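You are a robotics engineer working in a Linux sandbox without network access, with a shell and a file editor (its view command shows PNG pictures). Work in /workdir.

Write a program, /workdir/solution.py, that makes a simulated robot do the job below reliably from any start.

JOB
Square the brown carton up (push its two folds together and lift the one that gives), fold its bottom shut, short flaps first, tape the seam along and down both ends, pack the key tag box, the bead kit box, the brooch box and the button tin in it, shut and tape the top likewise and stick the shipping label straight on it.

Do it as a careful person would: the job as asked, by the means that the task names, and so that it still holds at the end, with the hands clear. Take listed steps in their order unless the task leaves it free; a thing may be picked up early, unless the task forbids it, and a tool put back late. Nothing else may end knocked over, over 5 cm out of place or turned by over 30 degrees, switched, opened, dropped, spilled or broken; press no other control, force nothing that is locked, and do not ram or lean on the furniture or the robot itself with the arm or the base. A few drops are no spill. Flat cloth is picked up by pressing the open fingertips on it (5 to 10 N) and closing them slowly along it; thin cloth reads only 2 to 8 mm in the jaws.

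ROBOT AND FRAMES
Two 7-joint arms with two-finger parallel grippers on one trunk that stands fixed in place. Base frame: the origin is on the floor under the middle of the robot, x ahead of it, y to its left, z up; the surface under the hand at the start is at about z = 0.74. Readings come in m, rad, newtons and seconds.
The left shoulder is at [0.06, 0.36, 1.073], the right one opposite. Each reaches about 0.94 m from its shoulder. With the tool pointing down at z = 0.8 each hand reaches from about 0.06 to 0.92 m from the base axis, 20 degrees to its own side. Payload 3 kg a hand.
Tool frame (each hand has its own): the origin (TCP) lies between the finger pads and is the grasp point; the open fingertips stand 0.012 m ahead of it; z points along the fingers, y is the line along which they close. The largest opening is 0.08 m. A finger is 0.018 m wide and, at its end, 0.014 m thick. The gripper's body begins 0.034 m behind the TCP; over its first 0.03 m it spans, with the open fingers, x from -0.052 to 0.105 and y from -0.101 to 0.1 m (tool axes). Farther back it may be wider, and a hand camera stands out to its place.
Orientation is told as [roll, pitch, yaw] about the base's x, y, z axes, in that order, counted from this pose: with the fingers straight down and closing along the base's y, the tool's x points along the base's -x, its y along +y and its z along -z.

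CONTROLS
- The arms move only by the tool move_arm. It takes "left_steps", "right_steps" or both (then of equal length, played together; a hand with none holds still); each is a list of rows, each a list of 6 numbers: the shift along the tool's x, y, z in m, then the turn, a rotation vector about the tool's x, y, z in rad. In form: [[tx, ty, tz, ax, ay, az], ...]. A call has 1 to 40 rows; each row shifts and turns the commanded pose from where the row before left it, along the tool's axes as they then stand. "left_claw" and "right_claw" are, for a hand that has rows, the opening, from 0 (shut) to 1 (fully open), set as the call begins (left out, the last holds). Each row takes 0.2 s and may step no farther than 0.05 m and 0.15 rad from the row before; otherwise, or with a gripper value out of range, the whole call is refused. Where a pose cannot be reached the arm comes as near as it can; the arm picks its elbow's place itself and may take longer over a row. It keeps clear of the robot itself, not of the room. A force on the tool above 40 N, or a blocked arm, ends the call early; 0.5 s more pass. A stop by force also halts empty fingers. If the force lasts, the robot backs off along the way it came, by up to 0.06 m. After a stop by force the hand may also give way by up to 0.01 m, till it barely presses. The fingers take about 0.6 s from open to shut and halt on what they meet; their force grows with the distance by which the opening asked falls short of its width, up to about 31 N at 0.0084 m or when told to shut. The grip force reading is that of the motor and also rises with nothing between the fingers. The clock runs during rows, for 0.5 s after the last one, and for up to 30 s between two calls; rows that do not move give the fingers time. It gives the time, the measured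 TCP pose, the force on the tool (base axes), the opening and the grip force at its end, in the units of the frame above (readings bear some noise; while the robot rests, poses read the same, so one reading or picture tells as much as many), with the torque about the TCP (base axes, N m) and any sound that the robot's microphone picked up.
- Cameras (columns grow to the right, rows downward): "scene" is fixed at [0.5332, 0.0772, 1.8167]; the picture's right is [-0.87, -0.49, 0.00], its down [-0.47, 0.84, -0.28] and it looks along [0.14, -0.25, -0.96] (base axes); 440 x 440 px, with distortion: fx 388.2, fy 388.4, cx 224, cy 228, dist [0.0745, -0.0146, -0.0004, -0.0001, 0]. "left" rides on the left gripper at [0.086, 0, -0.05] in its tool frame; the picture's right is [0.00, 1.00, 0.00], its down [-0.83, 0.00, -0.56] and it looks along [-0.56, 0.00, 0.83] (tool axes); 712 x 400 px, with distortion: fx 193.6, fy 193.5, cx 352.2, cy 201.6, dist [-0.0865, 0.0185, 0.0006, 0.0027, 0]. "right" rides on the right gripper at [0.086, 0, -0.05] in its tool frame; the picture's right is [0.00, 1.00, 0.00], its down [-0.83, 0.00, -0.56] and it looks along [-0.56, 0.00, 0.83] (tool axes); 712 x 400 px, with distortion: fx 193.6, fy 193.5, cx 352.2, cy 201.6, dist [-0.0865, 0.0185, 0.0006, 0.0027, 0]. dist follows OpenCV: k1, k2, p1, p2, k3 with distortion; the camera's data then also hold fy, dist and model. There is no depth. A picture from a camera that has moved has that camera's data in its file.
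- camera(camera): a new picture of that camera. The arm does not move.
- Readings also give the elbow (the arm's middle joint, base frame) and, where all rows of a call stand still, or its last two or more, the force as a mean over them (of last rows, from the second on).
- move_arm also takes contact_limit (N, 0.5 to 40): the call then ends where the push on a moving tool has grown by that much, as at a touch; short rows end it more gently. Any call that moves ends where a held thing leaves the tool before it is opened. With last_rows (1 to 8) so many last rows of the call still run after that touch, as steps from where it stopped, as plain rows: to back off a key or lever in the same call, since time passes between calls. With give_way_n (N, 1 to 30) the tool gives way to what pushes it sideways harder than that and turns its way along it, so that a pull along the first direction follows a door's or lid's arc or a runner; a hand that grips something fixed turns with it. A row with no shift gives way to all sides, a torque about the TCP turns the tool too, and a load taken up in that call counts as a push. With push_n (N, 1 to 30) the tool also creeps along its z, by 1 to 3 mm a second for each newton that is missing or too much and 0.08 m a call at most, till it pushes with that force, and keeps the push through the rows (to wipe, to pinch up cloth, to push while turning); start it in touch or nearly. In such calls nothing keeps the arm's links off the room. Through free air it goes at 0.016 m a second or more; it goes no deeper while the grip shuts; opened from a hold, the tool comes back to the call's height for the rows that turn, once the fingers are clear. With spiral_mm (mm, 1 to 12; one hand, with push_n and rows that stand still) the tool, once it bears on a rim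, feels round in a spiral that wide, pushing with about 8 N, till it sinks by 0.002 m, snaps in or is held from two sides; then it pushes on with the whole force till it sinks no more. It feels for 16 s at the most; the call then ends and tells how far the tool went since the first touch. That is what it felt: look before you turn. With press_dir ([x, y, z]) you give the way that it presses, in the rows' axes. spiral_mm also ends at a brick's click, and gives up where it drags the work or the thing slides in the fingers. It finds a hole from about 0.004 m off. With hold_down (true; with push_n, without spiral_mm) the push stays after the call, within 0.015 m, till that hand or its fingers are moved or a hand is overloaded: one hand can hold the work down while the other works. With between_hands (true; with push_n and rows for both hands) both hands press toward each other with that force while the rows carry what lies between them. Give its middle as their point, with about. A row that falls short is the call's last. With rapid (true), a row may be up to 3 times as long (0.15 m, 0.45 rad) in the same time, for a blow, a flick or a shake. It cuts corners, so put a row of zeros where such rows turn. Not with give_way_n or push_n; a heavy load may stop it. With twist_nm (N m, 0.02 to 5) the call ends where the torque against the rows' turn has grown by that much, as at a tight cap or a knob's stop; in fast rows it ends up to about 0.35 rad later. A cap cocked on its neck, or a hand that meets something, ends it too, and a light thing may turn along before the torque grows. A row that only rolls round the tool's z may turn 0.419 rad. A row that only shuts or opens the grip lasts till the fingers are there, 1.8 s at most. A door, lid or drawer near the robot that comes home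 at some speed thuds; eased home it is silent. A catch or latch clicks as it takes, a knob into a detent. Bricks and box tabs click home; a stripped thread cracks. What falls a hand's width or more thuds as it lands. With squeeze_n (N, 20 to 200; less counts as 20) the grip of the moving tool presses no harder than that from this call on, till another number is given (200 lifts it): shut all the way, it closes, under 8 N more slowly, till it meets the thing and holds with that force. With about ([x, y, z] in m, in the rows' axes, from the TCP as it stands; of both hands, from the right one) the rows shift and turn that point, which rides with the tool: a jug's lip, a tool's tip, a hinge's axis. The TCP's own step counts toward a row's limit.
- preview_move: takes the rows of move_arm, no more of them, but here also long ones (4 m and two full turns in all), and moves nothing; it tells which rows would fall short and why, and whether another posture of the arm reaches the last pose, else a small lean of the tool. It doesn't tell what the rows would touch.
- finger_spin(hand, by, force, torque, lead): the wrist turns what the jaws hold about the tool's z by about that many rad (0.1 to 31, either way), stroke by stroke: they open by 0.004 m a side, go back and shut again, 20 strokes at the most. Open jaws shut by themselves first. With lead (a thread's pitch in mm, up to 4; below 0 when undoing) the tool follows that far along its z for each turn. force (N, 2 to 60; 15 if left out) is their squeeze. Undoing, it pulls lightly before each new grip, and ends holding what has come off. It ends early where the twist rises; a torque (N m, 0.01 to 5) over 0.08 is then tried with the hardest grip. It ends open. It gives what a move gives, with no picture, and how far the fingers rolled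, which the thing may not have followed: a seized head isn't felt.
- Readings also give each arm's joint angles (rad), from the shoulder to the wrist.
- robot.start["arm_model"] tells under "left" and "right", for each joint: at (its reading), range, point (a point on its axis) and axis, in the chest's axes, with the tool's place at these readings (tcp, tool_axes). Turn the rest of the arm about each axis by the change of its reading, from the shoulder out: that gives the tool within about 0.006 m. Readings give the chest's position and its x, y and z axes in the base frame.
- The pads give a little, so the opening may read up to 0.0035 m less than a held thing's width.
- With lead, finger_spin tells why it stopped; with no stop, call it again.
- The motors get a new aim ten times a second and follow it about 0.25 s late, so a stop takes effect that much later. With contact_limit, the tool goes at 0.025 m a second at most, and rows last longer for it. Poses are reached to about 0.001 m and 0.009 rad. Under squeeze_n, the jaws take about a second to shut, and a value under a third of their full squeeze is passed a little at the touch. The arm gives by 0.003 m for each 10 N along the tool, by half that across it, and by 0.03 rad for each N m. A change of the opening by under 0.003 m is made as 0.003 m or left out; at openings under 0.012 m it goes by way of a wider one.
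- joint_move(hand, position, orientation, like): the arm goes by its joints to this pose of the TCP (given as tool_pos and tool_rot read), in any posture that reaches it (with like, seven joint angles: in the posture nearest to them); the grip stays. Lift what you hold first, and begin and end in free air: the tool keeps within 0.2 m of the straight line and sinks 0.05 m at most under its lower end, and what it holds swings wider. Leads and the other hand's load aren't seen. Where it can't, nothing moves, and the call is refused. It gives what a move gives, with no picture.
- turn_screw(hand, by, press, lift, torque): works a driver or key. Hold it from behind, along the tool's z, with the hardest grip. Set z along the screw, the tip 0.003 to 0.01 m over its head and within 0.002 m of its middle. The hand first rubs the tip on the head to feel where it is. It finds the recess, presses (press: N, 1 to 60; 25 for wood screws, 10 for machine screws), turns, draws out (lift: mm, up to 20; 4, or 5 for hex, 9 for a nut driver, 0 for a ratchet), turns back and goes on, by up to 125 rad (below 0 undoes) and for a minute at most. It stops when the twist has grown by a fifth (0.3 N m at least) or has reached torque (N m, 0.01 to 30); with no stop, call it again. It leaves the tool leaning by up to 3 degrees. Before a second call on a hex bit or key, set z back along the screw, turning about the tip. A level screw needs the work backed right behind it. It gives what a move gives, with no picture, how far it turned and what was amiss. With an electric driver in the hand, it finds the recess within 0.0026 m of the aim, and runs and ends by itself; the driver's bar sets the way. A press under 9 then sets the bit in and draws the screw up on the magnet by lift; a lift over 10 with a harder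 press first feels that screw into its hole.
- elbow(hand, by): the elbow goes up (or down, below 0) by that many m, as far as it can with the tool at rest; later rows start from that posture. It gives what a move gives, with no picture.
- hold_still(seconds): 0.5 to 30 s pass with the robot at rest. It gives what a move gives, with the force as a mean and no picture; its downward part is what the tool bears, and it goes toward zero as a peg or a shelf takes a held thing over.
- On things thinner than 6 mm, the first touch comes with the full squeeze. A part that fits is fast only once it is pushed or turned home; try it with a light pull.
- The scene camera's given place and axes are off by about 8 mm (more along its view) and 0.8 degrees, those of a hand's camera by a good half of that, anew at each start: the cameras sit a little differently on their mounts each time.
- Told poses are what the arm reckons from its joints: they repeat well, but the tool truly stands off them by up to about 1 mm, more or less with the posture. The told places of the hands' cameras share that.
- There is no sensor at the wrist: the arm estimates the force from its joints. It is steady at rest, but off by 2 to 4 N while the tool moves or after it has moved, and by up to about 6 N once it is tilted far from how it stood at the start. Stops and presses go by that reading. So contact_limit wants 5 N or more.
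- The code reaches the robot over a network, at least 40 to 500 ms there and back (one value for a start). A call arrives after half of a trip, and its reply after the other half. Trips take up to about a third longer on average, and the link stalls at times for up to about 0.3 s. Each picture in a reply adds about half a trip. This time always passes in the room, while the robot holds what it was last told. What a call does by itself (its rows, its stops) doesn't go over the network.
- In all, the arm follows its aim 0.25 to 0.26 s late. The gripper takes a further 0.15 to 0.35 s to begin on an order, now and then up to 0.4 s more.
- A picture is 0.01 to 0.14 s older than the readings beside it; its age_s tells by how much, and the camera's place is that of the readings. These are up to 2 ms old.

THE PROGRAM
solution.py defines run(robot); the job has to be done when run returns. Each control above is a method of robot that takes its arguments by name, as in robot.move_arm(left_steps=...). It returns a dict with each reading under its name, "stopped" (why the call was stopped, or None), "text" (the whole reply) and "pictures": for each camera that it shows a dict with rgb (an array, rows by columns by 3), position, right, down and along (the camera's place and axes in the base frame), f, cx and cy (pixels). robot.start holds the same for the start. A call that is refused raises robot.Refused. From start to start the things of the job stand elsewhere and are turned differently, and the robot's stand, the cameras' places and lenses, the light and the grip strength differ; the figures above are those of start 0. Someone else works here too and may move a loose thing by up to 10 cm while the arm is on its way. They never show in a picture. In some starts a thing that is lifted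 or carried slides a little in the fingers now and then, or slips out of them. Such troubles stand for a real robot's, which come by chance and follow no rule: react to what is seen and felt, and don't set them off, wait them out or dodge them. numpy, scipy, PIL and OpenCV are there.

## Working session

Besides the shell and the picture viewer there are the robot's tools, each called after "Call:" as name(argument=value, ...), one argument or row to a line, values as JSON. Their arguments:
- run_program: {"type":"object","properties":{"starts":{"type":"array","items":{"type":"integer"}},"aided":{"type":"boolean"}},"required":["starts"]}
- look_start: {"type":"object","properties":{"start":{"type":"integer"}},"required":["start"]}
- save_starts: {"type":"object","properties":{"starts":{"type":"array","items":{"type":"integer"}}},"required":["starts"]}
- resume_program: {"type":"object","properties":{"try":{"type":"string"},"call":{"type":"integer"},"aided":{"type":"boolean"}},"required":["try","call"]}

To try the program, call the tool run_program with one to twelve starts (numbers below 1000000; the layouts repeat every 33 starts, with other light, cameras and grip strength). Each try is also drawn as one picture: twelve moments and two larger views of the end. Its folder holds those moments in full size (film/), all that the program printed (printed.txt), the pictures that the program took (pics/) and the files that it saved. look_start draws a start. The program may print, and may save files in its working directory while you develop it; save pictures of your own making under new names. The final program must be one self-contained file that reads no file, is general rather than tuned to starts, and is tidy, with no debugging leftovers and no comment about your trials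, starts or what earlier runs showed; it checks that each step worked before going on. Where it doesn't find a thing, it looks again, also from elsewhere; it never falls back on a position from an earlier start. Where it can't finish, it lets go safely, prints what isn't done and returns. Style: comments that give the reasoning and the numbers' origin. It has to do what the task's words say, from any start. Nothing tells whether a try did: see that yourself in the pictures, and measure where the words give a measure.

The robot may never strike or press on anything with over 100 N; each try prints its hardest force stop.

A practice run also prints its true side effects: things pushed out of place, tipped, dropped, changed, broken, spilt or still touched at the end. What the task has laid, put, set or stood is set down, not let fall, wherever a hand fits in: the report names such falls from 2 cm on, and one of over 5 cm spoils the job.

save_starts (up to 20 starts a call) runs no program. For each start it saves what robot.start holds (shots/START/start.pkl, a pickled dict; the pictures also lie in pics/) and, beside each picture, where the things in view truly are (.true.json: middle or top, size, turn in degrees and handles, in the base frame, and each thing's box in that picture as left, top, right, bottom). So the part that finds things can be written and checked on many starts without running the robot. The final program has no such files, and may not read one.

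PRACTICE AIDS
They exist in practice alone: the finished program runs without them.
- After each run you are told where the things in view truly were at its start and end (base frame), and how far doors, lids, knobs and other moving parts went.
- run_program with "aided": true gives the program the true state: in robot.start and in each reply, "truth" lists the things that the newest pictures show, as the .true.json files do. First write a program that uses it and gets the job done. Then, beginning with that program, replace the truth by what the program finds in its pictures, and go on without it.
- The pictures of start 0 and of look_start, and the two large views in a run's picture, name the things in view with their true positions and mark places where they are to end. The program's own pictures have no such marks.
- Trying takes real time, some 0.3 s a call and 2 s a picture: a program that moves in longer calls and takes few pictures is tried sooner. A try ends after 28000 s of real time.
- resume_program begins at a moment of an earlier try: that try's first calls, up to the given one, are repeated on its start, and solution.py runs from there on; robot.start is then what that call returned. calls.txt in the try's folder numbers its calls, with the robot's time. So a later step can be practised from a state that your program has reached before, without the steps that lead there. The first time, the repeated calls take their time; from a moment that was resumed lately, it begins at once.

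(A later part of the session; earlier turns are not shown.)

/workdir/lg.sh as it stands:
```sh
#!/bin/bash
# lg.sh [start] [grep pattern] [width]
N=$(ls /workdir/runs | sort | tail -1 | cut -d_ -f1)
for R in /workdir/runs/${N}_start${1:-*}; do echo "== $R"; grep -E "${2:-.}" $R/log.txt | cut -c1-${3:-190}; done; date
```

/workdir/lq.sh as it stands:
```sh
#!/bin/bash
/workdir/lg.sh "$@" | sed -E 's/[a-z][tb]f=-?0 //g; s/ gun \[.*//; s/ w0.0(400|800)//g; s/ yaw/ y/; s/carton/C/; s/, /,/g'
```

```bash
cd /workdir; ./lq.sh
```

```text
== /workdir/runs/071_start15
#87 t153  R [0.603 -0.226 1.091] F[-0.5 0.6 0.5] w0.0505 
  BOX [0.6465 -0.221 0.866] -83.2 ['back wall','brown C','left wall','right wall']
#89 t155  R [0.55 -0.501 1.1] F[0.7 1.7 1.8] w0.0505 
#90 t156  R [0.55 -0.5 1.05] F[-0.1 1.7 2] w0.0505 
  TRUTH#91  bbf=45 bw=92 fbf=46 ftf=2 lbf=88 rbf=88 rw=88 C [0.57,-0.229,0.866] y -82.0 tilt 90
#92 t157  L [0.4 0.4 1.15] F[-0.6 -0.7 0.2] w0.0349 
#93 t161 joint_move L [0.627 -0.071 1.1] F[-1.2 0.4 -1] w0.0349 q[-0.45 0.66 1.28 1.81 -0.87 0.68 -0.38] 
#94 t164  R [0.662 -0.372 1.1] F[0.6 1.3 2.8] w0.0505 
#95 t166  L [0.626 -0.071 0.897] F[-0.2 0.9 -1.5] w0.0600 R [0.662 -0.371 0.896] F[-0.4 -0.6 3] w0.0604 
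#96 t168  L [0.631 -0.093 0.897] F[-1.9 17.9 -1.8] w0.0600 R [0.659 -0.351 0.897] F[2.1 -16.6 1.6] w0.0604 
#97 t170  L [0.552 -0.1 0.896] F[-10.9 13.8 -1.4] w0.0600 R [0.705 -0.307 0.897] F[10.6 -13.1 4] w0.0604 
#98 t172  L [0.538 -0.08 0.966] F[-0.8 0.3 -1.2] w0.0600 R [0.719 -0.322 0.967] F[0.2 2.4 1.3] w0.0604 
  TRUTH#99  bbf=45 bw=92 fbf=44 ftf=1 lbf=88 lw=88 rbf=88 rw=88 C [0.568,-0.246,0.866] y -51.0 tilt 90
#100 t173  L [0.537 -0.08 1.1] F[0.3 -0.5 -1] w0.0600 
  BOX [0.629 -0.1995 0.866] -52 ['back wall','brown C','left wall','right wall']
#102 t177  R [0.68 -0.604 1.1] F[-0.3 0.5 3.7] w0.0604 
way 0
#103 t179  R [0.679 -0.604 0.838] F[-1.6 -1 2.3] w0.0505 
#104 t181  R [0.679 -0.604 0.769] F[-0.8 1.3 6.3] w0.0505 
#105 t183  R [0.679 -0.604 0.77] F[-0.4 -0.8 4] w0.0221 
#106 t184  R [0.678 -0.604 0.798] F[-0.1 -0.6 -2.8] w0.0221 
#107 t193  R [0.807 -0.453 1.078] F[3.5 -0.6 -0.4] w0.0221 
#108 t194  R [0.833 -0.46 1.079] F[2.1 -1.3 -0.2] w0.0221 
  TRUTH#109  bbf=45 bw=92 fbf=44 lbf=88 lw=88 rbf=88 rw=88 C [0.568,-0.246,0.866] y -51.0 tilt 90
#110 t200  L [0.573 -0.128 1.1] F[-0.2 1.7 -1.8] w0.0600 
#111 t201  L [0.572 -0.128 1.004] F[-0.6 -0.1 -2.1] 
#112 t204  L [0.572 -0.127 0.937] F[0.5 0.4 10] 
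  TRUTH#113  bbf=84 bw=92 fbf=84 ftf=1 lbf=90 lw=88 rbf=90 C [0.568,-0.245,0.866] y -51.0 tilt 90
#114 t205  L [0.572 -0.128 0.934] F[-0.7 0.4 13.4] w0.0798 
  TRUTH#115  bbf=90 bw=92 fbf=90 ftf=1 lbf=90 lw=88 rbf=90 C [0.568,-0.245,0.866] y -51.0 tilt 90
#116 t207  R [0.821 -0.444 0.944] F[2.1 -0.9 1] w0.0221 
  TRUTH#117  bbf=90 bw=92 fbf=90 ftf=1 lbf=90 lw=88 rbf=90 C [0.568,-0.245,0.866] y -51.0 tilt 90
  TRUTH#118  bbf=90 bw=92 fbf=90 ftf=1 lbf=90 lw=88 rbf=90 rw=88 C [0.568,-0.245,0.866] y -51.0 tilt 90
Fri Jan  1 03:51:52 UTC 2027
```

```bash
cd /workdir && ls -la . src dev && cat mk.sh lq.sh && cat src/a_geom.py
```

```text
.:
total 116
drwxr-xr-x 10 agent agent  4096 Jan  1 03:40 .
drwxr-xr-x 22 root  root   4096 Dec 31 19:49 ..
-rw-r--r--  1 agent agent  1680 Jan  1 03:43 col.py
drwxr-xr-x  2 agent agent  4096 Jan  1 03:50 dev
-rw-r--r--  1 agent agent  1198 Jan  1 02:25 kk.py
-rw-r--r--  1 agent agent  2076 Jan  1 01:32 kt.py
-rwxr-xr-x  1 agent agent    59 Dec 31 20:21 last.sh
-rw-r--r--  1 agent agent  1991 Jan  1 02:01 lay.py
-rwxr-xr-x  1 agent agent   224 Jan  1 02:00 lg.sh
-rwxr-xr-x  1 agent agent   135 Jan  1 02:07 lq.sh
-rwxr-xr-x  1 agent agent   204 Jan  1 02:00 mk.sh
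drwxr-xr-x  2 agent agent  4096 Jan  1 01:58 old
drwxr-xr-x  2 agent agent  4096 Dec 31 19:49 pics
-rw-r--r--  1 agent agent   667 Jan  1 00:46 plans.py
drwxr-xr-x 74 agent agent  4096 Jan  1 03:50 runs
drwxr-xr-x 35 agent agent  4096 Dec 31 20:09 shots
-rw-r--r--  1 agent agent 28879 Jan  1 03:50 solution.py
drwxr-xr-x  2 agent agent  4096 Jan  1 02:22 src
drwxr-xr-x  3 agent agent  4096 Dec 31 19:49 start0
-rw-r--r--  1 agent agent   915 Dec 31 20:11 tab.py
drwxr-xr-x  2 agent agent  4096 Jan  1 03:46 tmp
-rw-r--r--  1 agent agent   749 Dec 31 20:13 v.py

dev:
total 188
drwxr-xr-x  2 agent agent 4096 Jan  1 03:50 .
drwxr-xr-x 10 agent agent 4096 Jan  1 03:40 ..
-rw-r--r--  1 agent agent 1593 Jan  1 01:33 aik.py
-rw-r--r--  1 agent agent 1285 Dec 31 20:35 cam.py
-rw-r--r--  1 agent agent 9151 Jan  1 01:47 core.py
-rw-r--r--  1 agent agent  888 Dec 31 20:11 e1.py
-rw-r--r--  1 agent agent 1054 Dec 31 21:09 e10.py
-rw-r--r--  1 agent agent 1799 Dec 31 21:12 e11.py
-rw-r--r--  1 agent agent 1106 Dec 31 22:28 e12.py
-rw-r--r--  1 agent agent 1096 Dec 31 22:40 e13.py
-rw-r--r--  1 agent agent  587 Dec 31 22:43 e14.py
-rw-r--r--  1 agent agent 1320 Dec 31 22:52 e15.py
-rw-r--r--  1 agent agent 1913 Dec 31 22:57 e16.py
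-rw-r--r--  1 agent agent 1289 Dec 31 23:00 e17.py
-rw-r--r--  1 agent agent  544 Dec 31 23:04 e18.py
-rw-r--r--  1 agent agent 1472 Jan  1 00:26 e19.py
-rw-r--r--  1 agent agent 2162 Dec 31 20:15 e2.py
-rw-r--r--  1 agent agent  943 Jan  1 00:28 e20.py
-rw-r--r--  1 agent agent 1085 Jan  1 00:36 e21.py
-rw-r--r--  1 agent agent  756 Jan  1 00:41 e22.py
-rw-r--r--  1 agent agent  496 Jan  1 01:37 e23.py
-rw-r--r--  1 agent agent 1188 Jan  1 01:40 e24.py
-rw-r--r--  1 agent agent  376 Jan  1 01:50 e25.py
-rw-r--r--  1 agent agent  618 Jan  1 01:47 e26.py
-rw-r--r--  1 agent agent 1675 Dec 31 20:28 e3.py
-rw-r--r--  1 agent agent 1370 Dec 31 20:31 e4.py
-rw-r--r--  1 agent agent 1961 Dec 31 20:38 e5.py
-rw-r--r--  1 agent agent  807 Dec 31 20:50 e6.py
-rw-r--r--  1 agent agent 1793 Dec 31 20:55 e7.py
-rw-r--r--  1 agent agent  854 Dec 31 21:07 e8.py
-rw-r--r--  1 agent agent 2444 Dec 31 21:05 e9.py
-rw-r--r--  1 agent agent 2108 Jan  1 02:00 hooks.py
-rw-r--r--  1 agent agent 1327 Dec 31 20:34 kin.py
-rw-r--r--  1 agent agent 1902 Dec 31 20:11 lib0.py
-rw-r--r--  1 agent agent 7082 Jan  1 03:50 ph.py
-rw-r--r--  1 agent agent 3286 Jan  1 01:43 plan.py
-rw-r--r--  1 agent agent 2629 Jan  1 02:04 x1.py
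-rw-r--r--  1 agent agent 2747 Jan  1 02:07 x2.py
-rw-r--r--  1 agent agent  357 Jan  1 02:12 x3.py
-rw-r--r--  1 agent agent 2187 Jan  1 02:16 x4.py
-rw-r--r--  1 agent agent 1830 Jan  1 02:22 x5.py
-rw-r--r--  1 agent agent  279 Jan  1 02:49 x6.py
-rw-r--r--  1 agent agent  658 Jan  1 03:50 x7.py
-rw-r--r--  1 agent agent  906 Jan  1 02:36 x8.py

src:
total 32
drwxr-xr-x  2 agent agent  4096 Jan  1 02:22 .
drwxr-xr-x 10 agent agent  4096 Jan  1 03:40 ..
-rw-r--r--  1 agent agent  2976 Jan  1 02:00 a_geom.py
-rw-r--r--  1 agent agent 10273 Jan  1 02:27 b_arm.py
-rw-r--r--  1 agent agent  5782 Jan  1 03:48 d_square.py
#!/bin/bash
# mk.sh files... : builds solution.py from src and the given dev files
cd /workdir; cat src/*.py dev/hooks.py "$@" > solution.py; python3 -c "import ast;ast.parse(open('solution.py').read())"
#!/bin/bash
/workdir/lg.sh "$@" | sed -E 's/[a-z][tb]f=-?0 //g; s/ gun \[.*//; s/ w0.0(400|800)//g; s/ yaw/ y/; s/carton/C/; s/, /,/g'
import cv2
import numpy as np
from scipy import ndimage, optimize
from scipy.spatial.transform import Rotation

# ---------------------------------------------------------------- geometry
# Poses are 4 x 4 matrices, lengths are in metres and angles in degrees unless said otherwise.

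UP = np.array([0., 0., 1.])
TABLE = 0.74


class Trouble(Exception):
    """A step did not work and cannot be made good."""


def vec(*values):
    return np.array(values, float)


def unit(v):
    return np.asarray(v, float) / np.linalg.norm(v)


def sind(angle):
    return np.sin(np.radians(angle))


def cosd(angle):
    return np.cos(np.radians(angle))


def heading(v):
    return np.degrees(np.arctan2(v[1], v[0]))


def wrap(angle, period=360):
    return (angle + period / 2) % period - period / 2


def turn(axis, angle):
    return Rotation.from_rotvec(unit(axis) * np.radians(angle)).as_matrix()


def pose(place=(0, 0, 0), rotation=np.eye(3)):
    T = np.eye(4)
    T[:3, :3], T[:3, 3] = rotation, place
    return T


def level(x, y, z, yaw):
    return pose((x, y, z), turn(UP, yaw))


def inv(T):
    return pose(-T[:3, :3].T @ T[:3, 3], T[:3, :3].T)


def at(T, points):
    return np.asarray(points, float) @ T[:3, :3].T + T[:3, 3]


def shifted(T, offset):
    return pose(T[:3, 3] + offset, T[:3, :3])


def raised(T, height):
    return shifted(T, UP * height)


def backed(T, distance):
    """The tool pose T drawn back along its fingers."""
    return T @ pose((0, 0, -distance))


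def axes(z, x):
    """The rotation with that z axis whose x axis lies as near to x as it can."""
    z = unit(z)
    x = unit(np.asarray(x, float) - np.dot(x, z) * z)
    return np.column_stack([x, np.cross(z, x), z])


def placed(point, rotation, local):
    """The pose with that rotation which brings its own point `local` to `point`."""
    return pose(np.asarray(point, float) - rotation @ np.asarray(local, float), rotation)


def about(point, axis, angle):
    return placed(point, turn(axis, angle), point)


def angle_between(A, B):
    return np.degrees(np.arccos(np.clip((np.trace(A[:3, :3].T @ B[:3, :3]) - 1) / 2, -1, 1)))


def distance(A, B):
    return np.linalg.norm(A[:3, 3] - B[:3, 3])


def blend(A, B, share):
    spin = Rotation.from_matrix(A[:3, :3].T @ B[:3, :3]).as_rotvec()
    return pose(A[:3, 3] + share * (B[:3, 3] - A[:3, 3]),
                A[:3, :3] @ Rotation.from_rotvec(spin * share).as_matrix())


def pieces(A, B, step, spin):
    return max(1, int(np.ceil(max(distance(A, B) / step, angle_between(A, B) / spin) - 1e-3)))


def densify(path, step=0.02, spin=4):
    dense = [path[0]]
    for A, B in zip(path, path[1:]):
        n = pieces(A, B, step, spin)
        dense += [blend(A, B, (i + 1) / n) for i in range(n)]
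    return dense


def sweep(first, last, step):
    """Values from first to last, both included, no farther apart than step."""
    return np.linspace(first, last, max(1, int(np.ceil(abs(last - first) / step - 1e-6))) + 1)
```

```bash
cd /workdir && cat src/b_arm.py src/d_square.py
```

```text
# ---------------------------------------------------------------- the arms
# The rows of move_arm are followed by the least joint motion, so where the joints end up depends on
# the posture that a path is begun in. Paths are therefore rehearsed on this model of the arm (link
# lengths and ranges as in robot.start["arm_model"], the ranges less 0.035 rad that the arm keeps off).

HANDS = ('left', 'right')
DOWN = np.diag([-1., 1., -1.])          # the tool's axes at orientation [0, 0, 0]
JOINT_LOW = vec(-2.862, -1.728, -2.862, 0.105, -2.862, -0.576, -3.648)
JOINT_HIGH = vec(2.862, 1.728, 2.862, 3.037, 2.862, 3.124, 2.077)
SHOULDER = {'left': vec(0.06, 0.36, 1.073), 'right': vec(0.06, -0.36, 1.073)}
MIRROR = {'left': vec(-1, 1, -1, 1, -1, 1, -1), 'right': np.ones(7)}
LINKS = np.array([(0, 0, 0), (0, 0, 0), (0, 0, 0.316), (0.0825, 0, 0), (-0.0825, 0, 0.384), (0, 0, 0),
                  (-0.088, 0, 0.107)])
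FLANGE = 0.1                            # from the last joint to the TCP
SAFE_HEIGHT = 1.1                       # a hand is clear of all that stands on the table from here up


def spins(k, angles):
    """Rotations about the coordinate axis k by an array of angles in rad."""
    i, j = (k + 1) % 3, (k + 2) % 3
    R = np.zeros(np.shape(angles) + (3, 3))
    R[..., k, k] = 1
    R[..., i, i] = R[..., j, j] = np.cos(angles)
    R[..., j, i] = np.sin(angles)
    R[..., i, j] = -np.sin(angles)
    return R


def chain(hand, Q):
    """For postures Q (n x 7): the tool's axes and place, and each joint's place and axis."""
    R, p = np.eye(3)[None], np.tile(SHOULDER[hand], (len(Q), 1))
    places, directions = [], []
    for i in range(7):
        k = 1 if i % 2 else 2
        p = p + R @ LINKS[i]
        R = R @ spins(k, Q[:, i] * MIRROR[hand][i])
        places.append(p)
        directions.append(R[:, :, k] * MIRROR[hand][i])
    return R, p + R[:, :, 2] * FLANGE, np.stack(places, 1), np.stack(directions, 1)


def postures(hand, T, samples=48):
    """Postures that reach T: the last joint is sampled and the other six follow in closed form."""
    q7 = np.tile(np.linspace(JOINT_LOW[6], JOINT_HIGH[6], samples), 2)
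    branch = np.repeat([1., -1.], samples)
    R6 = T[:3, :3] @ spins(2, -q7 * MIRROR[hand][6])
    reach = SHOULDER[hand] - T[:3, 3] + R6 @ (LINKS[6] + UP * FLANGE)
    upper, fore = LINKS[2] + LINKS[3], LINKS[4]
    a, b = np.linalg.norm(upper), np.linalg.norm(fore)
    with np.errstate(invalid='ignore'):
        q4 = (np.pi - np.arccos((a * a + b * b - (reach * reach).sum(1)) / (2 * a * b))
              + np.arctan2(upper[0], upper[2]) + np.arctan2(-fore[0], fore[2]))
        v4 = spins(1, -q4) @ -upper - fore
        v6 = np.einsum('nji,nj->ni', R6, reach)
        q6 = np.arctan2(-v6[:, 0], v6[:, 2]) + branch * np.arccos(v4[:, 2] / np.hypot(v6[:, 0], v6[:, 2]))
    q6 = wrap(q6 - 1.3, 2 * np.pi) + 1.3
    u = np.einsum('nij,nj->ni', spins(1, q6), v6)
    q5 = wrap(np.arctan2(v4[:, 1], v4[:, 0]) - np.arctan2(u[:, 1], u[:, 0]), 2 * np.pi)
    S = R6 @ spins(1, -q6) @ spins(2, -q5) @ spins(1, -q4)
    Q = np.vstack([np.c_[np.arctan2(s * S[:, 1, 2], s * S[:, 0, 2]), s * np.arccos(np.clip(S[:, 2, 2], -1, 1)),
                         np.arctan2(s * S[:, 2, 1], -s * S[:, 2, 0]), q4, q5, q6, q7 * MIRROR[hand][6]]
                   for s in (1, -1)]) * MIRROR[hand]
    return Q[np.isfinite(Q).all(1)]


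def freedom(Q, places):
    """What is left of each range, in rad, and of the room round elbow and wrist (0.2 m count as 1 rad)."""
    left = np.minimum(Q - JOINT_LOW, JOINT_HIGH - Q)
    left[:, 3] = np.minimum(left[:, 3], Q[:, 3] - 0.6)      # the arm is straight at 0.47 rad
    elbow, wrist = places[:, 3], places[:, 4]
    return np.c_[left, 5 * (np.hypot(elbow[:, 0], elbow[:, 1]) - 0.2), 5 * (elbow[:, 2] - 0.88),
                 5 * (wrist[:, 2] - 0.82), 5 * (np.hypot(wrist[:, 0], wrist[:, 1]) - 0.25)]


def follow(hand, Q, path):
    """Yields postures, joint places and freedoms along the path as the arm would go it from each of Q."""
    Q = np.array(Q, float).reshape(-1, 7)
    for T in densify(path):
        before = Q
        for _ in range(2):
            R, p, places, directions = chain(hand, Q)
            D = T[:3, :3] @ R.transpose(0, 2, 1)
            error = np.c_[T[:3, 3] - p, 0.15 * (D[:, 2, 1] - D[:, 1, 2]), 0.15 * (D[:, 0, 2] - D[:, 2, 0]),
                          0.15 * (D[:, 1, 0] - D[:, 0, 1])]
            J = np.concatenate([np.cross(directions, p[:, None] - places), 0.3 * directions], 2)
            Q = Q + (J @ np.linalg.solve(J.transpose(0, 2, 1) @ J + 2.5e-5 * np.eye(6), error[..., None]))[..., 0]
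        # Near a singular posture the joints race or the tool falls behind; both count as lost freedom.
        yield Q, places, np.c_[freedom(Q, places), 2 * (0.5 - np.abs(Q - before).max(1)),
                               1 - 250 * np.linalg.norm(error, axis=1)]


def rehearse(hand, Q, path):
    """The least freedom along the path for each starting posture; below 0 the path is not followed."""
    return np.min([free.min(1) for _, _, free in follow(hand, Q, path)], 0)


def best_posture(hand, path):
    """The posture to begin the path in, with its least freedom."""
    Q = postures(hand, path[0])
    Q = Q[freedom(Q, chain(hand, Q)[2]).min(1) > -0.1]
    if not len(Q):
        return None, -9.
    least = rehearse(hand, Q, path)
    return Q[least.argmax()], least.max()


class Arms:
    """Moves the hands along paths of absolute poses and keeps the newest readings."""

    def __init__(self, robot):
        self.robot, self.now = robot, robot.start
        self.aim = {hand: self.measured(hand) for hand in HANDS}

    def measured(self, hand):
        tilt = Rotation.from_euler('xyz', self.now[hand + '_tool_rot']).as_matrix()
        return pose(self.now[hand + '_tool_pos'], tilt @ DOWN)

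    def force(self, hand):
        return np.array(self.now[hand + '_contact_force'])

    def width(self, hand):
        return self.now[hand + '_width']

    def joints(self, hand):
        return np.array(self.now[hand + '_joint angles'])

    def move(self, paths, step=0.04, spin=7, opening=None, dwell=0, **options):
        """Takes each hand of `paths` through its poses, in step with the other, in rows of at most `step`
        and `spin`. Returns whether a touch that was asked for ended the move."""
        paths = {hand: [path] if isinstance(path, np.ndarray) else path for hand, path in paths.items()}
        dense = {hand: [self.aim[hand]] for hand in paths}
        for goals in zip(*paths.values()):
            n = max(pieces(dense[hand][-1], goal, step, spin) for hand, goal in zip(paths, goals))
            for hand, goal in zip(paths, goals):
                begin = dense[hand][-1]
                dense[hand] += [blend(begin, goal, (i + 1) / n) for i in range(n)]
        dense = {hand: path + [path[-1]] * dwell for hand, path in dense.items()}
        claws = {hand + '_claw': float(np.clip(gap / 0.08, 0, 1)) for hand, gap in (opening or {}).items()}
        for first in range(0, len(next(iter(dense.values()))) - 1, 40):
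            part = {hand: path[first:first + 41] for hand, path in dense.items()}
            steps = {hand + '_steps': [self.row(A, B) for A, B in zip(path, path[1:])] for hand, path in part.items()}
            self.now = self.robot.move_arm(**steps, **claws, **options)
            claws = {}
            stopped = self.now['stopped']
            for hand, path in part.items():
                # The arm gives 0.3 mm a newton; what lies beyond twice that was not reached.
                slack = 0.006 + np.linalg.norm(self.force(hand)) / 1500
                if distance(self.measured(hand), path[-1]) > slack or angle_between(self.measured(hand), path[-1]) > 4:
                    stopped = stopped or 'the %s hand fell short' % hand
            for hand, path in part.items():
                self.aim[hand] = self.measured(hand) if stopped else path[-1]
            if stopped and 'contact_limit' in options and self.now['stopped']:
                return True
            if stopped:
                raise Trouble(stopped)
        return False

    @staticmethod
    def row(A, B):
        D = inv(A) @ B
        return [float(v) for v in (*D[:3, 3], *Rotation.from_matrix(D[:3, :3]).as_rotvec())]

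    def grip(self, opening, **options):
        self.move({hand: self.aim[hand] for hand in opening}, opening=opening, **options)

    def swing(self, hand, T, posture):
        """Goes to T in the given posture, by the joints."""
        orientation = Rotation.from_matrix(T[:3, :3] @ DOWN).as_euler('xyz')
        self.now = self.robot.joint_move(hand=hand, position=T[:3, 3].tolist(), orientation=orientation.tolist(),
                                         like=posture.tolist())
        self.aim[hand] = T
        if self.now['stopped'] or distance(self.measured(hand), T) > 0.01:
            self.aim[hand] = self.measured(hand)
            raise Trouble(self.now['stopped'] or 'the %s hand fell short' % hand)

    @staticmethod
    def overhead(hand, T):
        """The pose from which T is come down on: at a safe height, and no farther out than is easily reached."""
        wrist = at(T, (0, 0, -0.2)) + UP * max(0., SAFE_HEIGHT - T[2, 3])
        out = (wrist - SHOULDER[hand]) * (1, 1, 0)
        excess = max(0., np.linalg.norm(out) - np.sqrt(max(0.68 ** 2 - (wrist[2] - SHOULDER[hand][2]) ** 2, 0.1)))
        return shifted(T, wrist - at(T, (0, 0, -0.2)) - excess * unit(out))

    def easiest(self, hand, paths):
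        """The number of that path which leaves the arm most freedom."""
        return int(np.argmax([best_posture(hand, [self.overhead(hand, path[0])] + path)[1] for path in paths]))

    def prepare(self, hand, path):
        """Brings a free hand over the beginning of a path, in a posture that can go all of it."""
        way = [self.overhead(hand, self.aim[hand]), self.overhead(hand, path[0])]
        direct = rehearse(hand, self.joints(hand), [self.aim[hand]] + way + path)[0]
        posture, best = (None, direct) if direct > 0.45 else best_posture(hand, way[1:] + path)
        if direct > best - 0.15:
            self.move({hand: way})
        else:
            self.move({hand: way[0]})
            self.swing(hand, way[1], posture)


# ---------------------------------------------------------------- the carton
# The flat carton's frame lies on the table under its middle: x runs from the fold that gives when it
# is lifted to the other fold, y toward the top flaps. The box's frame lies in its middle: x runs
# along the seam toward the right hand, z toward the flaps that are up.

LEN, WID, HGT, FLAP, CARD = 0.22, 0.15, 0.101, 0.075, 0.0035
END, SIDE, TOP = LEN / 2 + CARD, WID / 2 + CARD, HGT / 2 + CARD     # outer faces, from the box's middle
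TIP = vec(-0.009, 0, 0.012)             # the fingertips' edge on the side away from the camera


def together(stages):
    """Turns a list of poses for both hands into a path for each hand."""
    return {hand: [stage[hand] for stage in stages] for hand in stages[0]}


def fold_poses(flat, angle, press, rise=0., down=0.):
    """The hands on the two folds when the tube is open by `angle` and its lower wall rises by `rise`
    toward the left. They press `press` into the folds, and the right hand `down` along its wall."""
    span = LEN + 0.002
    foot = vec(span / 2 - WID / 2 * cosd(min(angle, 90)), 0, CARD)      # keeps the tube's middle in place
    wall = vec(cosd(angle - rise), 0, sind(angle - rise))
    left_fold = foot + span * vec(-cosd(rise), 0, sind(rise))
    right_fold = foot + (WID - down) * wall
    # The left hand leans back before the rising wall, but keeps its camera higher than the goods. In the
    # end the wall lies against the hand's body, 0.043 m beside and 0.057 m behind the fingertips.
    back = np.clip(angle - 50, 0, 20)
    height = 0.018 * sind(back) + np.interp(angle, (45, 70), (0, 0.012))
    slope = cosd(angle) / sind(angle) if angle > 45 else 1.
    body = (height + 0.043 * sind(back) + 0.057 * cosd(back)) * slope - 0.043 * cosd(back) + 0.057 * sind(back)
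    left = left_fold + vec(press - CARD * sind(angle) + min(height * slope, body), 0, height - CARD)
    # The right hand leans over the tube and hooks its fingers round the fold, to push it down as well.
    over = np.interp(angle, (35, 75), (0, 44))
    lap = np.interp(angle, (40, 70), (CARD, 0.009))
    right = right_fold + vec(CARD * sind(angle) - press, 0, 0.6 * CARD * sind(over))
    return {'left': flat @ placed(left, axes((sind(back), 0, -cosd(back)), (-1, 0, 0)), TIP),
            'right': flat @ placed(right, axes((sind(over), 0, -cosd(over)), (1, 0, 0)), TIP - (0, 0, lap))}


def clamp_pose(hand, box, along, press, near):
    """A hand with its open fingertips end-on against its end wall, `along` from the middle toward the box's z,
    where its camera is. Set across the wall's width, the four fingertips also hold the tube square. They
    slip if they lean much, so the wrist is only 10 degrees higher and `near` degrees nearer to the robot."""
    end, camera = (1 if hand == 'right' else -1), box[:3, 2]
    lean = camera @ (10 * UP + near * np.cross(box[:3, 0], UP))
    # At 0.04 m from the middle, the hand's body clears the table while the box lies on its side.
    point = at(box, (end * (END - press + 0.009 * abs(sind(lean))), 0.04, along))
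    return placed(point, axes(-end * cosd(lean) * box[:3, 0] - sind(lean) * camera, camera), (0, 0, 0.012))


def quarter_turn(box, goal):
    """The box's way up, round its seam by a quarter turn, and down to `goal`."""
    high = TABLE + np.hypot(SIDE, HGT / 2 + FLAP) + 0.025
    first, last = raised(box, high - box[2, 3]), raised(goal, high - goal[2, 3])
    return [box] + [blend(first, last, share) for share in sweep(0, 1, 1 / 9)] + [goal]


def flap_pose(box, outward, angle, radius, beside=0.):
    """The right hand's fingertips on the flap at the side `outward` when that is folded by `angle`:
    `radius` from its crease and then `beside` outward. They press by 0.003 m, which is 8 N."""
    outward = vec(*outward, 0)
    along, face = UP * cosd(angle) - outward * sind(angle), outward * cosd(angle) + UP * sind(angle)
    point = outward * (END - CARD / 2, SIDE - CARD / 2, 0) + radius * along + face * CARD / 2 + outward * beside
    point += UP * (HGT / 2 - 0.003)
    if outward[0]:
        # Leaning so, the hand with its camera fits between the upright long flaps down to 0.02 m under the rim.
        return box @ placed(point + (0, 0.012, -CARD), axes((0, sind(22), -cosd(22)), (0, 1, 0)), TIP)
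    lean = 15 if outward[1] < 0 else 0      # lifts the camera over the far flap, which is folded first
    return box @ placed(point, axes((0, sind(lean), -cosd(lean)), (0, 1, 0)), (0, 0, TIP[2]))


def spin_pose(hand, frame, reach):
    """A hand with its open fingertips against the wall that lies `reach` to its side of the frame. It leans
    outward, to keep its body off the box, and toward the robot, to reach round far enough."""
    end = 1 if hand == 'right' else -1
    rotation = turn((1, 0, 0), 20) @ axes((-end * sind(25), 0, -cosd(25)), (end, 0, 0))
    return frame @ placed((end * reach, 0, TOP - 0.03), rotation, TIP)


def hold_pose(box, height):
    """The left hand with one finger on each long flap, leaning away from where the gun comes."""
    return box @ placed((-0.09, 0, TOP + height), axes((sind(45), 0, -cosd(45)), UP), TIP)


# The gun's frame lies in its middle: x from the handle to the roller, z up while it lies on the table.
# It is taken next to the roll, where the roller has the least leverage on the grip.
GUN_GRIP = pose((-0.04, -0.0165, 0), axes((sind(28), 0, -cosd(28)), (1, 0, 0)))
ROLLER, ROLLER_RADIUS, GUN_MIDDLE = vec(0.141, -0.05, 0), 0.012, 0.029


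def gun_pose(box, x, z, lean):
    """The hand that holds the gun with its roller at x and z of the box, and its handle `lean` ahead."""
    rotation = axes((0, -1, 0), (sind(lean), 0, -cosd(lean)))
    return box @ placed((x, 0, z), rotation, ROLLER) @ GUN_GRIP
```

```bash
cd /workdir && cat dev/hooks.py dev/ph.py dev/x6.py dev/x7.py
```

```text
import pickle, json, time
LOG=open('log.txt','a')
def fmt(x):
    if isinstance(x,np.ndarray): return '['+' '.join(('%.4f'%v).rstrip('0').rstrip('.') for v in x.ravel())+']'
    if isinstance(x,float): return '%.4g'%x
    return str(x)
def log(*a):
    print(*[fmt(x) for x in a],file=LOG); LOG.flush()
class Proxy:
    """logs each call"""
    def __init__(s,robot,base=0):
        s.r=robot; s.start=robot.start; s.Refused=robot.Refused; s.n=base; s.truth={}; s.fresh=[]; s.note(robot.start); s.quiet=False
    def note(s,r):
        if r.get('truth') is not None:
            s.fresh=[t['name'].replace('brown carton ','') for t in r['truth']]
            for n,t in zip(s.fresh,r['truth']): s.truth[n]=t
    def __getattr__(s,name):
        def f(**kw):
            try: r=getattr(s.r,name)(**kw)
            except s.Refused as e:
                log('  REFUSED',name,str(e)[:200]); s.n+=1; raise
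            s.n+=1
            if name=='camera': s.note(r); return r
            if name=='preview_move': return r
            hs=[h for h in HANDS if h+'_steps' in kw or kw.get('hand')==h]
            out='#%d t%.0f %s'%(s.n,r['time_s'],'' if name=='move_arm' else name)
            for h in hs:
                out+=' %s %s F%s w%.4f'%(h[0].upper(),fmt(np.round(r[h+'_tool_pos'],3)),fmt(np.round(r[h+'_contact_force'],1)),r[h+'_width'])
                if name=='joint_move': out+=' q'+fmt(np.round(r[h+'_joint angles'],2))
            extra=[l for l in r['text'].split('\n') if l and not l.startswith(('time_s','left','right','chest','stops so far'))]
            log(out,('>> '+' | '.join(extra)[:200]) if extra else '')
            return r
        return f
    def tell(s,c='scene',tag=''):
        s.camera(camera=c); T=s.truth; out=[]
        for n in s.fresh:
            if 'now' in T[n]: out.append('%s=%.0f'%(''.join(w[0] for w in n.split()),T[n]['now']))
        out.sort()
        for n in ('brown carton','red tape gun'):
            if n in s.fresh: out.append('%s %s yaw %s tilt %s'%(n.split()[-1],T[n]['centre'],T[n]['yaw'],T[n]['tilt']))
        log('  TRUTH#%d'%s.n,tag,' '.join(out))
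def true_flat(r):
    t=r.truth['brown carton']; return level(*t['centre'][:2],TABLE,t['yaw'])@pose((0.075,0,0))
def true_box(r,xh=(0.3,-1,0)):
    """upright box from the walls seen"""
    T={}; xh=np.array(xh,float)
    for cam in ('scene','right','left'):
        r.camera(camera=cam); T.update({n:r.truth[n] for n in r.fresh})
        if 'back wall' in T and 'brown carton' in T: break
    c={n:np.array(T[n]['centre']) for n in ('brown carton','back wall','left wall','right wall') if n in T}
    if 'back wall' in T: u=np.array(T['back wall']['pivot'])-c['back wall']
    else: u=turn(UP,T['brown carton']['yaw'])[:,0]
    u[2]=0; u=unit(u)*np.sign(u@xh)
    if 'brown carton' in c and 'back wall' in c: m=(c['brown carton']+c['back wall'])/2
    elif 'left wall' in c and 'right wall' in c: m=(c['left wall']+c['right wall'])/2
    else: m=np.array(T['inside']['top']); m[2]=c['brown carton'][2]
    B=level(*m,heading(u)); log('  BOX',np.round(m,4),round(heading(u),1),sorted(c)); return B
def square_up(r,b,C):
    st=lambda a,p=0.003,rise=0,down=0: fold_poses(C,a,p,rise,down)
    pre={h:raised(T,0.08) for h,T in st(0,-0.012).items()}
    main=together([st(a) for a in range(20,136,5)])
    b.prepare('left',[pre['left'],st(0)['left']]+main['left'][:19])
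    b.prepare('right',[pre['right'],st(0)['right']]+main['right'])
    b.move(pre,opening={'left':0.04,'right':0.04})
    b.move(st(0,-0.012),step=0.012)
    b.move(st(0,0.007),step=0.004)
    def lifted(p):
        H=st(0,p); H['left']=shifted(H['left'],UP*0.04+C[:3,0]*0.002); return H
    b.move(lifted(0.007),step=0.006)
    b.move(lifted(0.017),step=0.003); r.tell()
    def press(a): return max(0.004,0.017-0.075*(1-cosd(a))*1.1)
    b.move(together([st(14,press(14),10),st(18,press(18),5),st(22,press(22),0)]),step=0.006)
    b.move(together([st(a,press(a)) for a in range(25,71,5)]),step=0.01,spin=3); r.tell()
    b.move(together([st(a,0.006,down=0.003) for a in range(75,91,5)]),step=0.006); r.tell()
    b.move(together([st(a,0.006,down=0.003) for a in range(95,106,5)]),step=0.006); r.tell()
    b.move({'right':st(105,0.006,down=0.005)['right']},step=0.003)
    L=b.aim['left']
    b.move({'left':[shifted(L,-C[:3,0]*0.02+UP*0.02),shifted(L,-C[:3,0]*0.13+UP*0.15)]},step=0.02); r.tell()
    b.move({'right':[st(a,0.002,down=0.005)['right'] for a in range(110,131,5)]},step=0.008)
    b.move({'right':[st(a,0.002,down=0.004)['right'] for a in (135,137)]},step=0.004); r.tell()
    b.move({'right':[st(a,0.0,down=0.003)['right'] for a in range(130,79,-5)]},step=0.012)
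    b.move({'right':shifted(b.aim['right'],C[:3,0]*0.03+UP*0.06)},step=0.01); r.tell()
def RX(a): return pose(rotation=turn((1,0,0),a))
def turn_over(r,b,box,goal,along):
    way=quarter_turn(box,goal); P={}
    for h in HANDS:
        opts=[[clamp_pose(h,box,along,-0.025,n)]+[clamp_pose(h,B,along,0.006,n) for B in way]+[clamp_pose(h,goal,along,-0.02,n)] for n in (-8,0,8)]
        P[h]=opts[b.easiest(h,opts)]
        b.prepare(h,P[h])
    b.move({h:P[h][0] for h in HANDS},opening={h:0.035 for h in HANDS})
    b.move({h:P[h][1] for h in HANDS},step=0.006); r.tell()
    b.move({h:P[h][2:-2] for h in HANDS},step=0.02,spin=5); r.tell()
    b.move({h:P[h][-2] for h in HANDS},step=0.008); r.tell()
    b.move({h:P[h][-1] for h in HANDS},step=0.008)
    b.move({h:shifted(P[h][-1],UP*0.15+(1 if h=='right' else -1)*0.02*goal[:3,0]) for h in HANDS}); r.tell()
def park(b,h):
    T=pose((0.4,0.4 if h=='left' else -0.55,1.15),DOWN)
    b.move({h:b.overhead(h,b.aim[h])}); b.swing(h,T,best_posture(h,[T,T])[0])
def edge_stroke(r,b,B,out,gap):
    S=[flap_pose(B,out,a,FLAP+0.0005) for a in sweep(0,90,6)]; over=raised(S[0],0.02)
    b.move({'right':raised(b.aim['right'],max(0,over[2,3]-b.aim['right'][2,3]))})
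    b.move({'right':over},opening={'right':gap})
    b.move({'right':S[0]},step=0.01)
    b.move({'right':S[1:]},step=0.012); r.tell()
    b.move({'right':S[-3:4:-2]},step=0.02)
def crease(r,b,B,out,g=0.012,d=0.0175):
    P=lambda a: flap_pose(B,out,a,0.042,0.029) if a<=90 else flap_pose(B,out,a,0.028,0.015)
    b.move({'right':P(30)},opening={'right':0.03})
    b.move({'right':[P(a) for a in (*sweep(36,90,9),100,110,120)]},step=0.012)
    try: b.move({'right':raised(flap_pose(B,out,90,g/2-CARD/2-0.001),0.001-d)},opening={'right':g})
    except Trouble as e: log(e)
    r.hold_still(seconds=5); r.tell()
    b.move({'right':P(120)},opening={'right':0.03},dwell=1)
    b.move({'right':[P(a) for a in (100,80,60)]},step=0.02); r.tell(tag='REST')
def fold_flaps(r,b,B):
    b.prepare('right',[flap_pose(B,o,a,FLAP) for o in ((1,0),(-1,0),(0,1),(0,-1)) for a in (0,90,0)])
    for out in ((1,0),(-1,0)):
        edge_stroke(r,b,B,out,0); crease(r,b,B,out)
    B=true_box(r)
    for out in ((0,1),(0,-1)): edge_stroke(r,b,B,out,0.05)
    r.tell()
def true_gun(r,b):
    T=level(0.55,-0.5,1.05,150)@pose(rotation=DOWN); b.prepare('right',[T,T]); b.move({'right':T}); r.tell('right')
    t=r.truth['red tape gun']; return level(*t['centre'][:2],TABLE+GUN_MIDDLE,t['yaw'])
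def spin_box(r,b,box,goal,by):
    """turn by `by` degrees (negative)"""
    done=0.
    while abs(by-done)>1:
        now=level(*(box[:3,3]+(goal[:3,3]-box[:3,3])*done/by),heading(box[:3,0])+done)
        psi=heading(now[:3,0]); first=wrap(psi+77,90)-77
        if by<0 and first<-119: first+=90
        if by>0 and first>-35: first-=90
        reach=END if round((first-psi)/90)%2==0 else SIDE
        part=np.clip(by-done,-122-first,-32-first)
        way=[level(*(box[:3,3]+(goal[:3,3]-box[:3,3])*(done+a)/by),first+a) for a in sweep(0,part,6)]
        P={h:[raised(spin_pose(h,way[0],reach+0.025),0.07),spin_pose(h,way[0],reach+0.025)]+[spin_pose(h,F,reach-0.004) for F in way]+[spin_pose(h,way[-1],reach+0.025),raised(spin_pose(h,way[-1],reach+0.025),0.07)] for h in HANDS}
        for h in HANDS: b.prepare(h,P[h])
        b.move({h:P[h][:2] for h in HANDS},opening={h:0.06 for h in HANDS},step=0.03)
        b.move({h:P[h][2] for h in HANDS},step=0.006)
        b.move({h:P[h][3:-2] for h in HANDS},step=0.02,spin=6)
        b.move({h:P[h][-2:] for h in HANDS},step=0.015); r.tell()
        done+=part
RR=ROLLER_RADIUS
def pass_path(B,l0=-54,l1=-20,l2=-10,lc=-64,xe=-0.045,depth=0.055):
    g=lambda x,z,l:gun_pose(B,x,z,l)
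    return [g(END+RR+0.04,TOP+0.08,l0),g(END+RR+0.02,TOP-depth,l0),g(END+RR,TOP-depth,l0),g(END+RR,TOP,l0)]+[g(END+RR*cosd(a),TOP+RR*sind(a),l0+(l1-l0)*a/90) for a in (30,60,90)]+[g(END-0.04,TOP+RR,l2),g(xe,TOP+RR,l2),g(xe,TOP+RR,lc),g(xe+0.03,TOP+0.08,lc)]
def take_gun(r,b,gun,P):
    H=gun@GUN_GRIP; up=raised(H,0.27); app=raised(P[0],max(0,1.05-P[0][2,3]))
    ways=[[up,level(0.7,-0.45,1.08,heading(gun[:3,0])+m)@GUN_GRIP,app] for m in (-70,0,60)]
    opts=[[raised(H,0.1),H]+w+P+w[::-1]+[H] for w in ways]
    i=b.easiest('right',opts); b.prepare('right',opts[i]); log('way',i)
    b.move({'right':raised(H,0.07)},opening={'right':0.05})
    b.move({'right':H},step=0.015); b.grip({'right':0})
    b.move({'right':raised(H,0.03)},step=0.01)
    b.move({'right':ways[i]},step=0.03,spin=6); r.tell()
    return ways[i]
def run(robot):
    r=Proxy(robot); b=Arms(r); C=true_flat(r); park(b,'right')
    square_up(r,b,C)
    lying=raised(C,SIDE)@RX(90)
    up=level(0.65,-0.22,0.866,-85)
    turn_over(r,b,lying,up,0.02)
    park(b,'left'); r.tell(); B=true_box(r)
    fold_flaps(r,b,B); true_box(r)
def run(robot):
    r=Proxy(robot,86); b=Arms(r)
    b.move({'right':raised(b.aim['right'],0.1)})
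    B=true_box(r); gun=true_gun(r,b)
    goal=level(0.63,-0.2,0.866,-53)
    spin_box(r,b,B,goal,-53-heading(B[:3,0])); 
    b.move({'left':b.overhead('left',b.aim['left'])})
    B=true_box(r)
    take_gun(r,b,gun,pass_path(B))
    b.prepare('left',[hold_pose(B,0.08),hold_pose(B,0)])
    b.move({'left':hold_pose(B,0.07)},opening={'left':0.08})
    b.move({'left':hold_pose(B,-0.002)},step=0.008); r.tell()
    b.move({'left':hold_pose(B,-0.007)},step=0.008); r.tell()
    P=pass_path(B)
    b.move({'right':P[:2]},step=0.02); r.tell('right'); r.tell('left')
```

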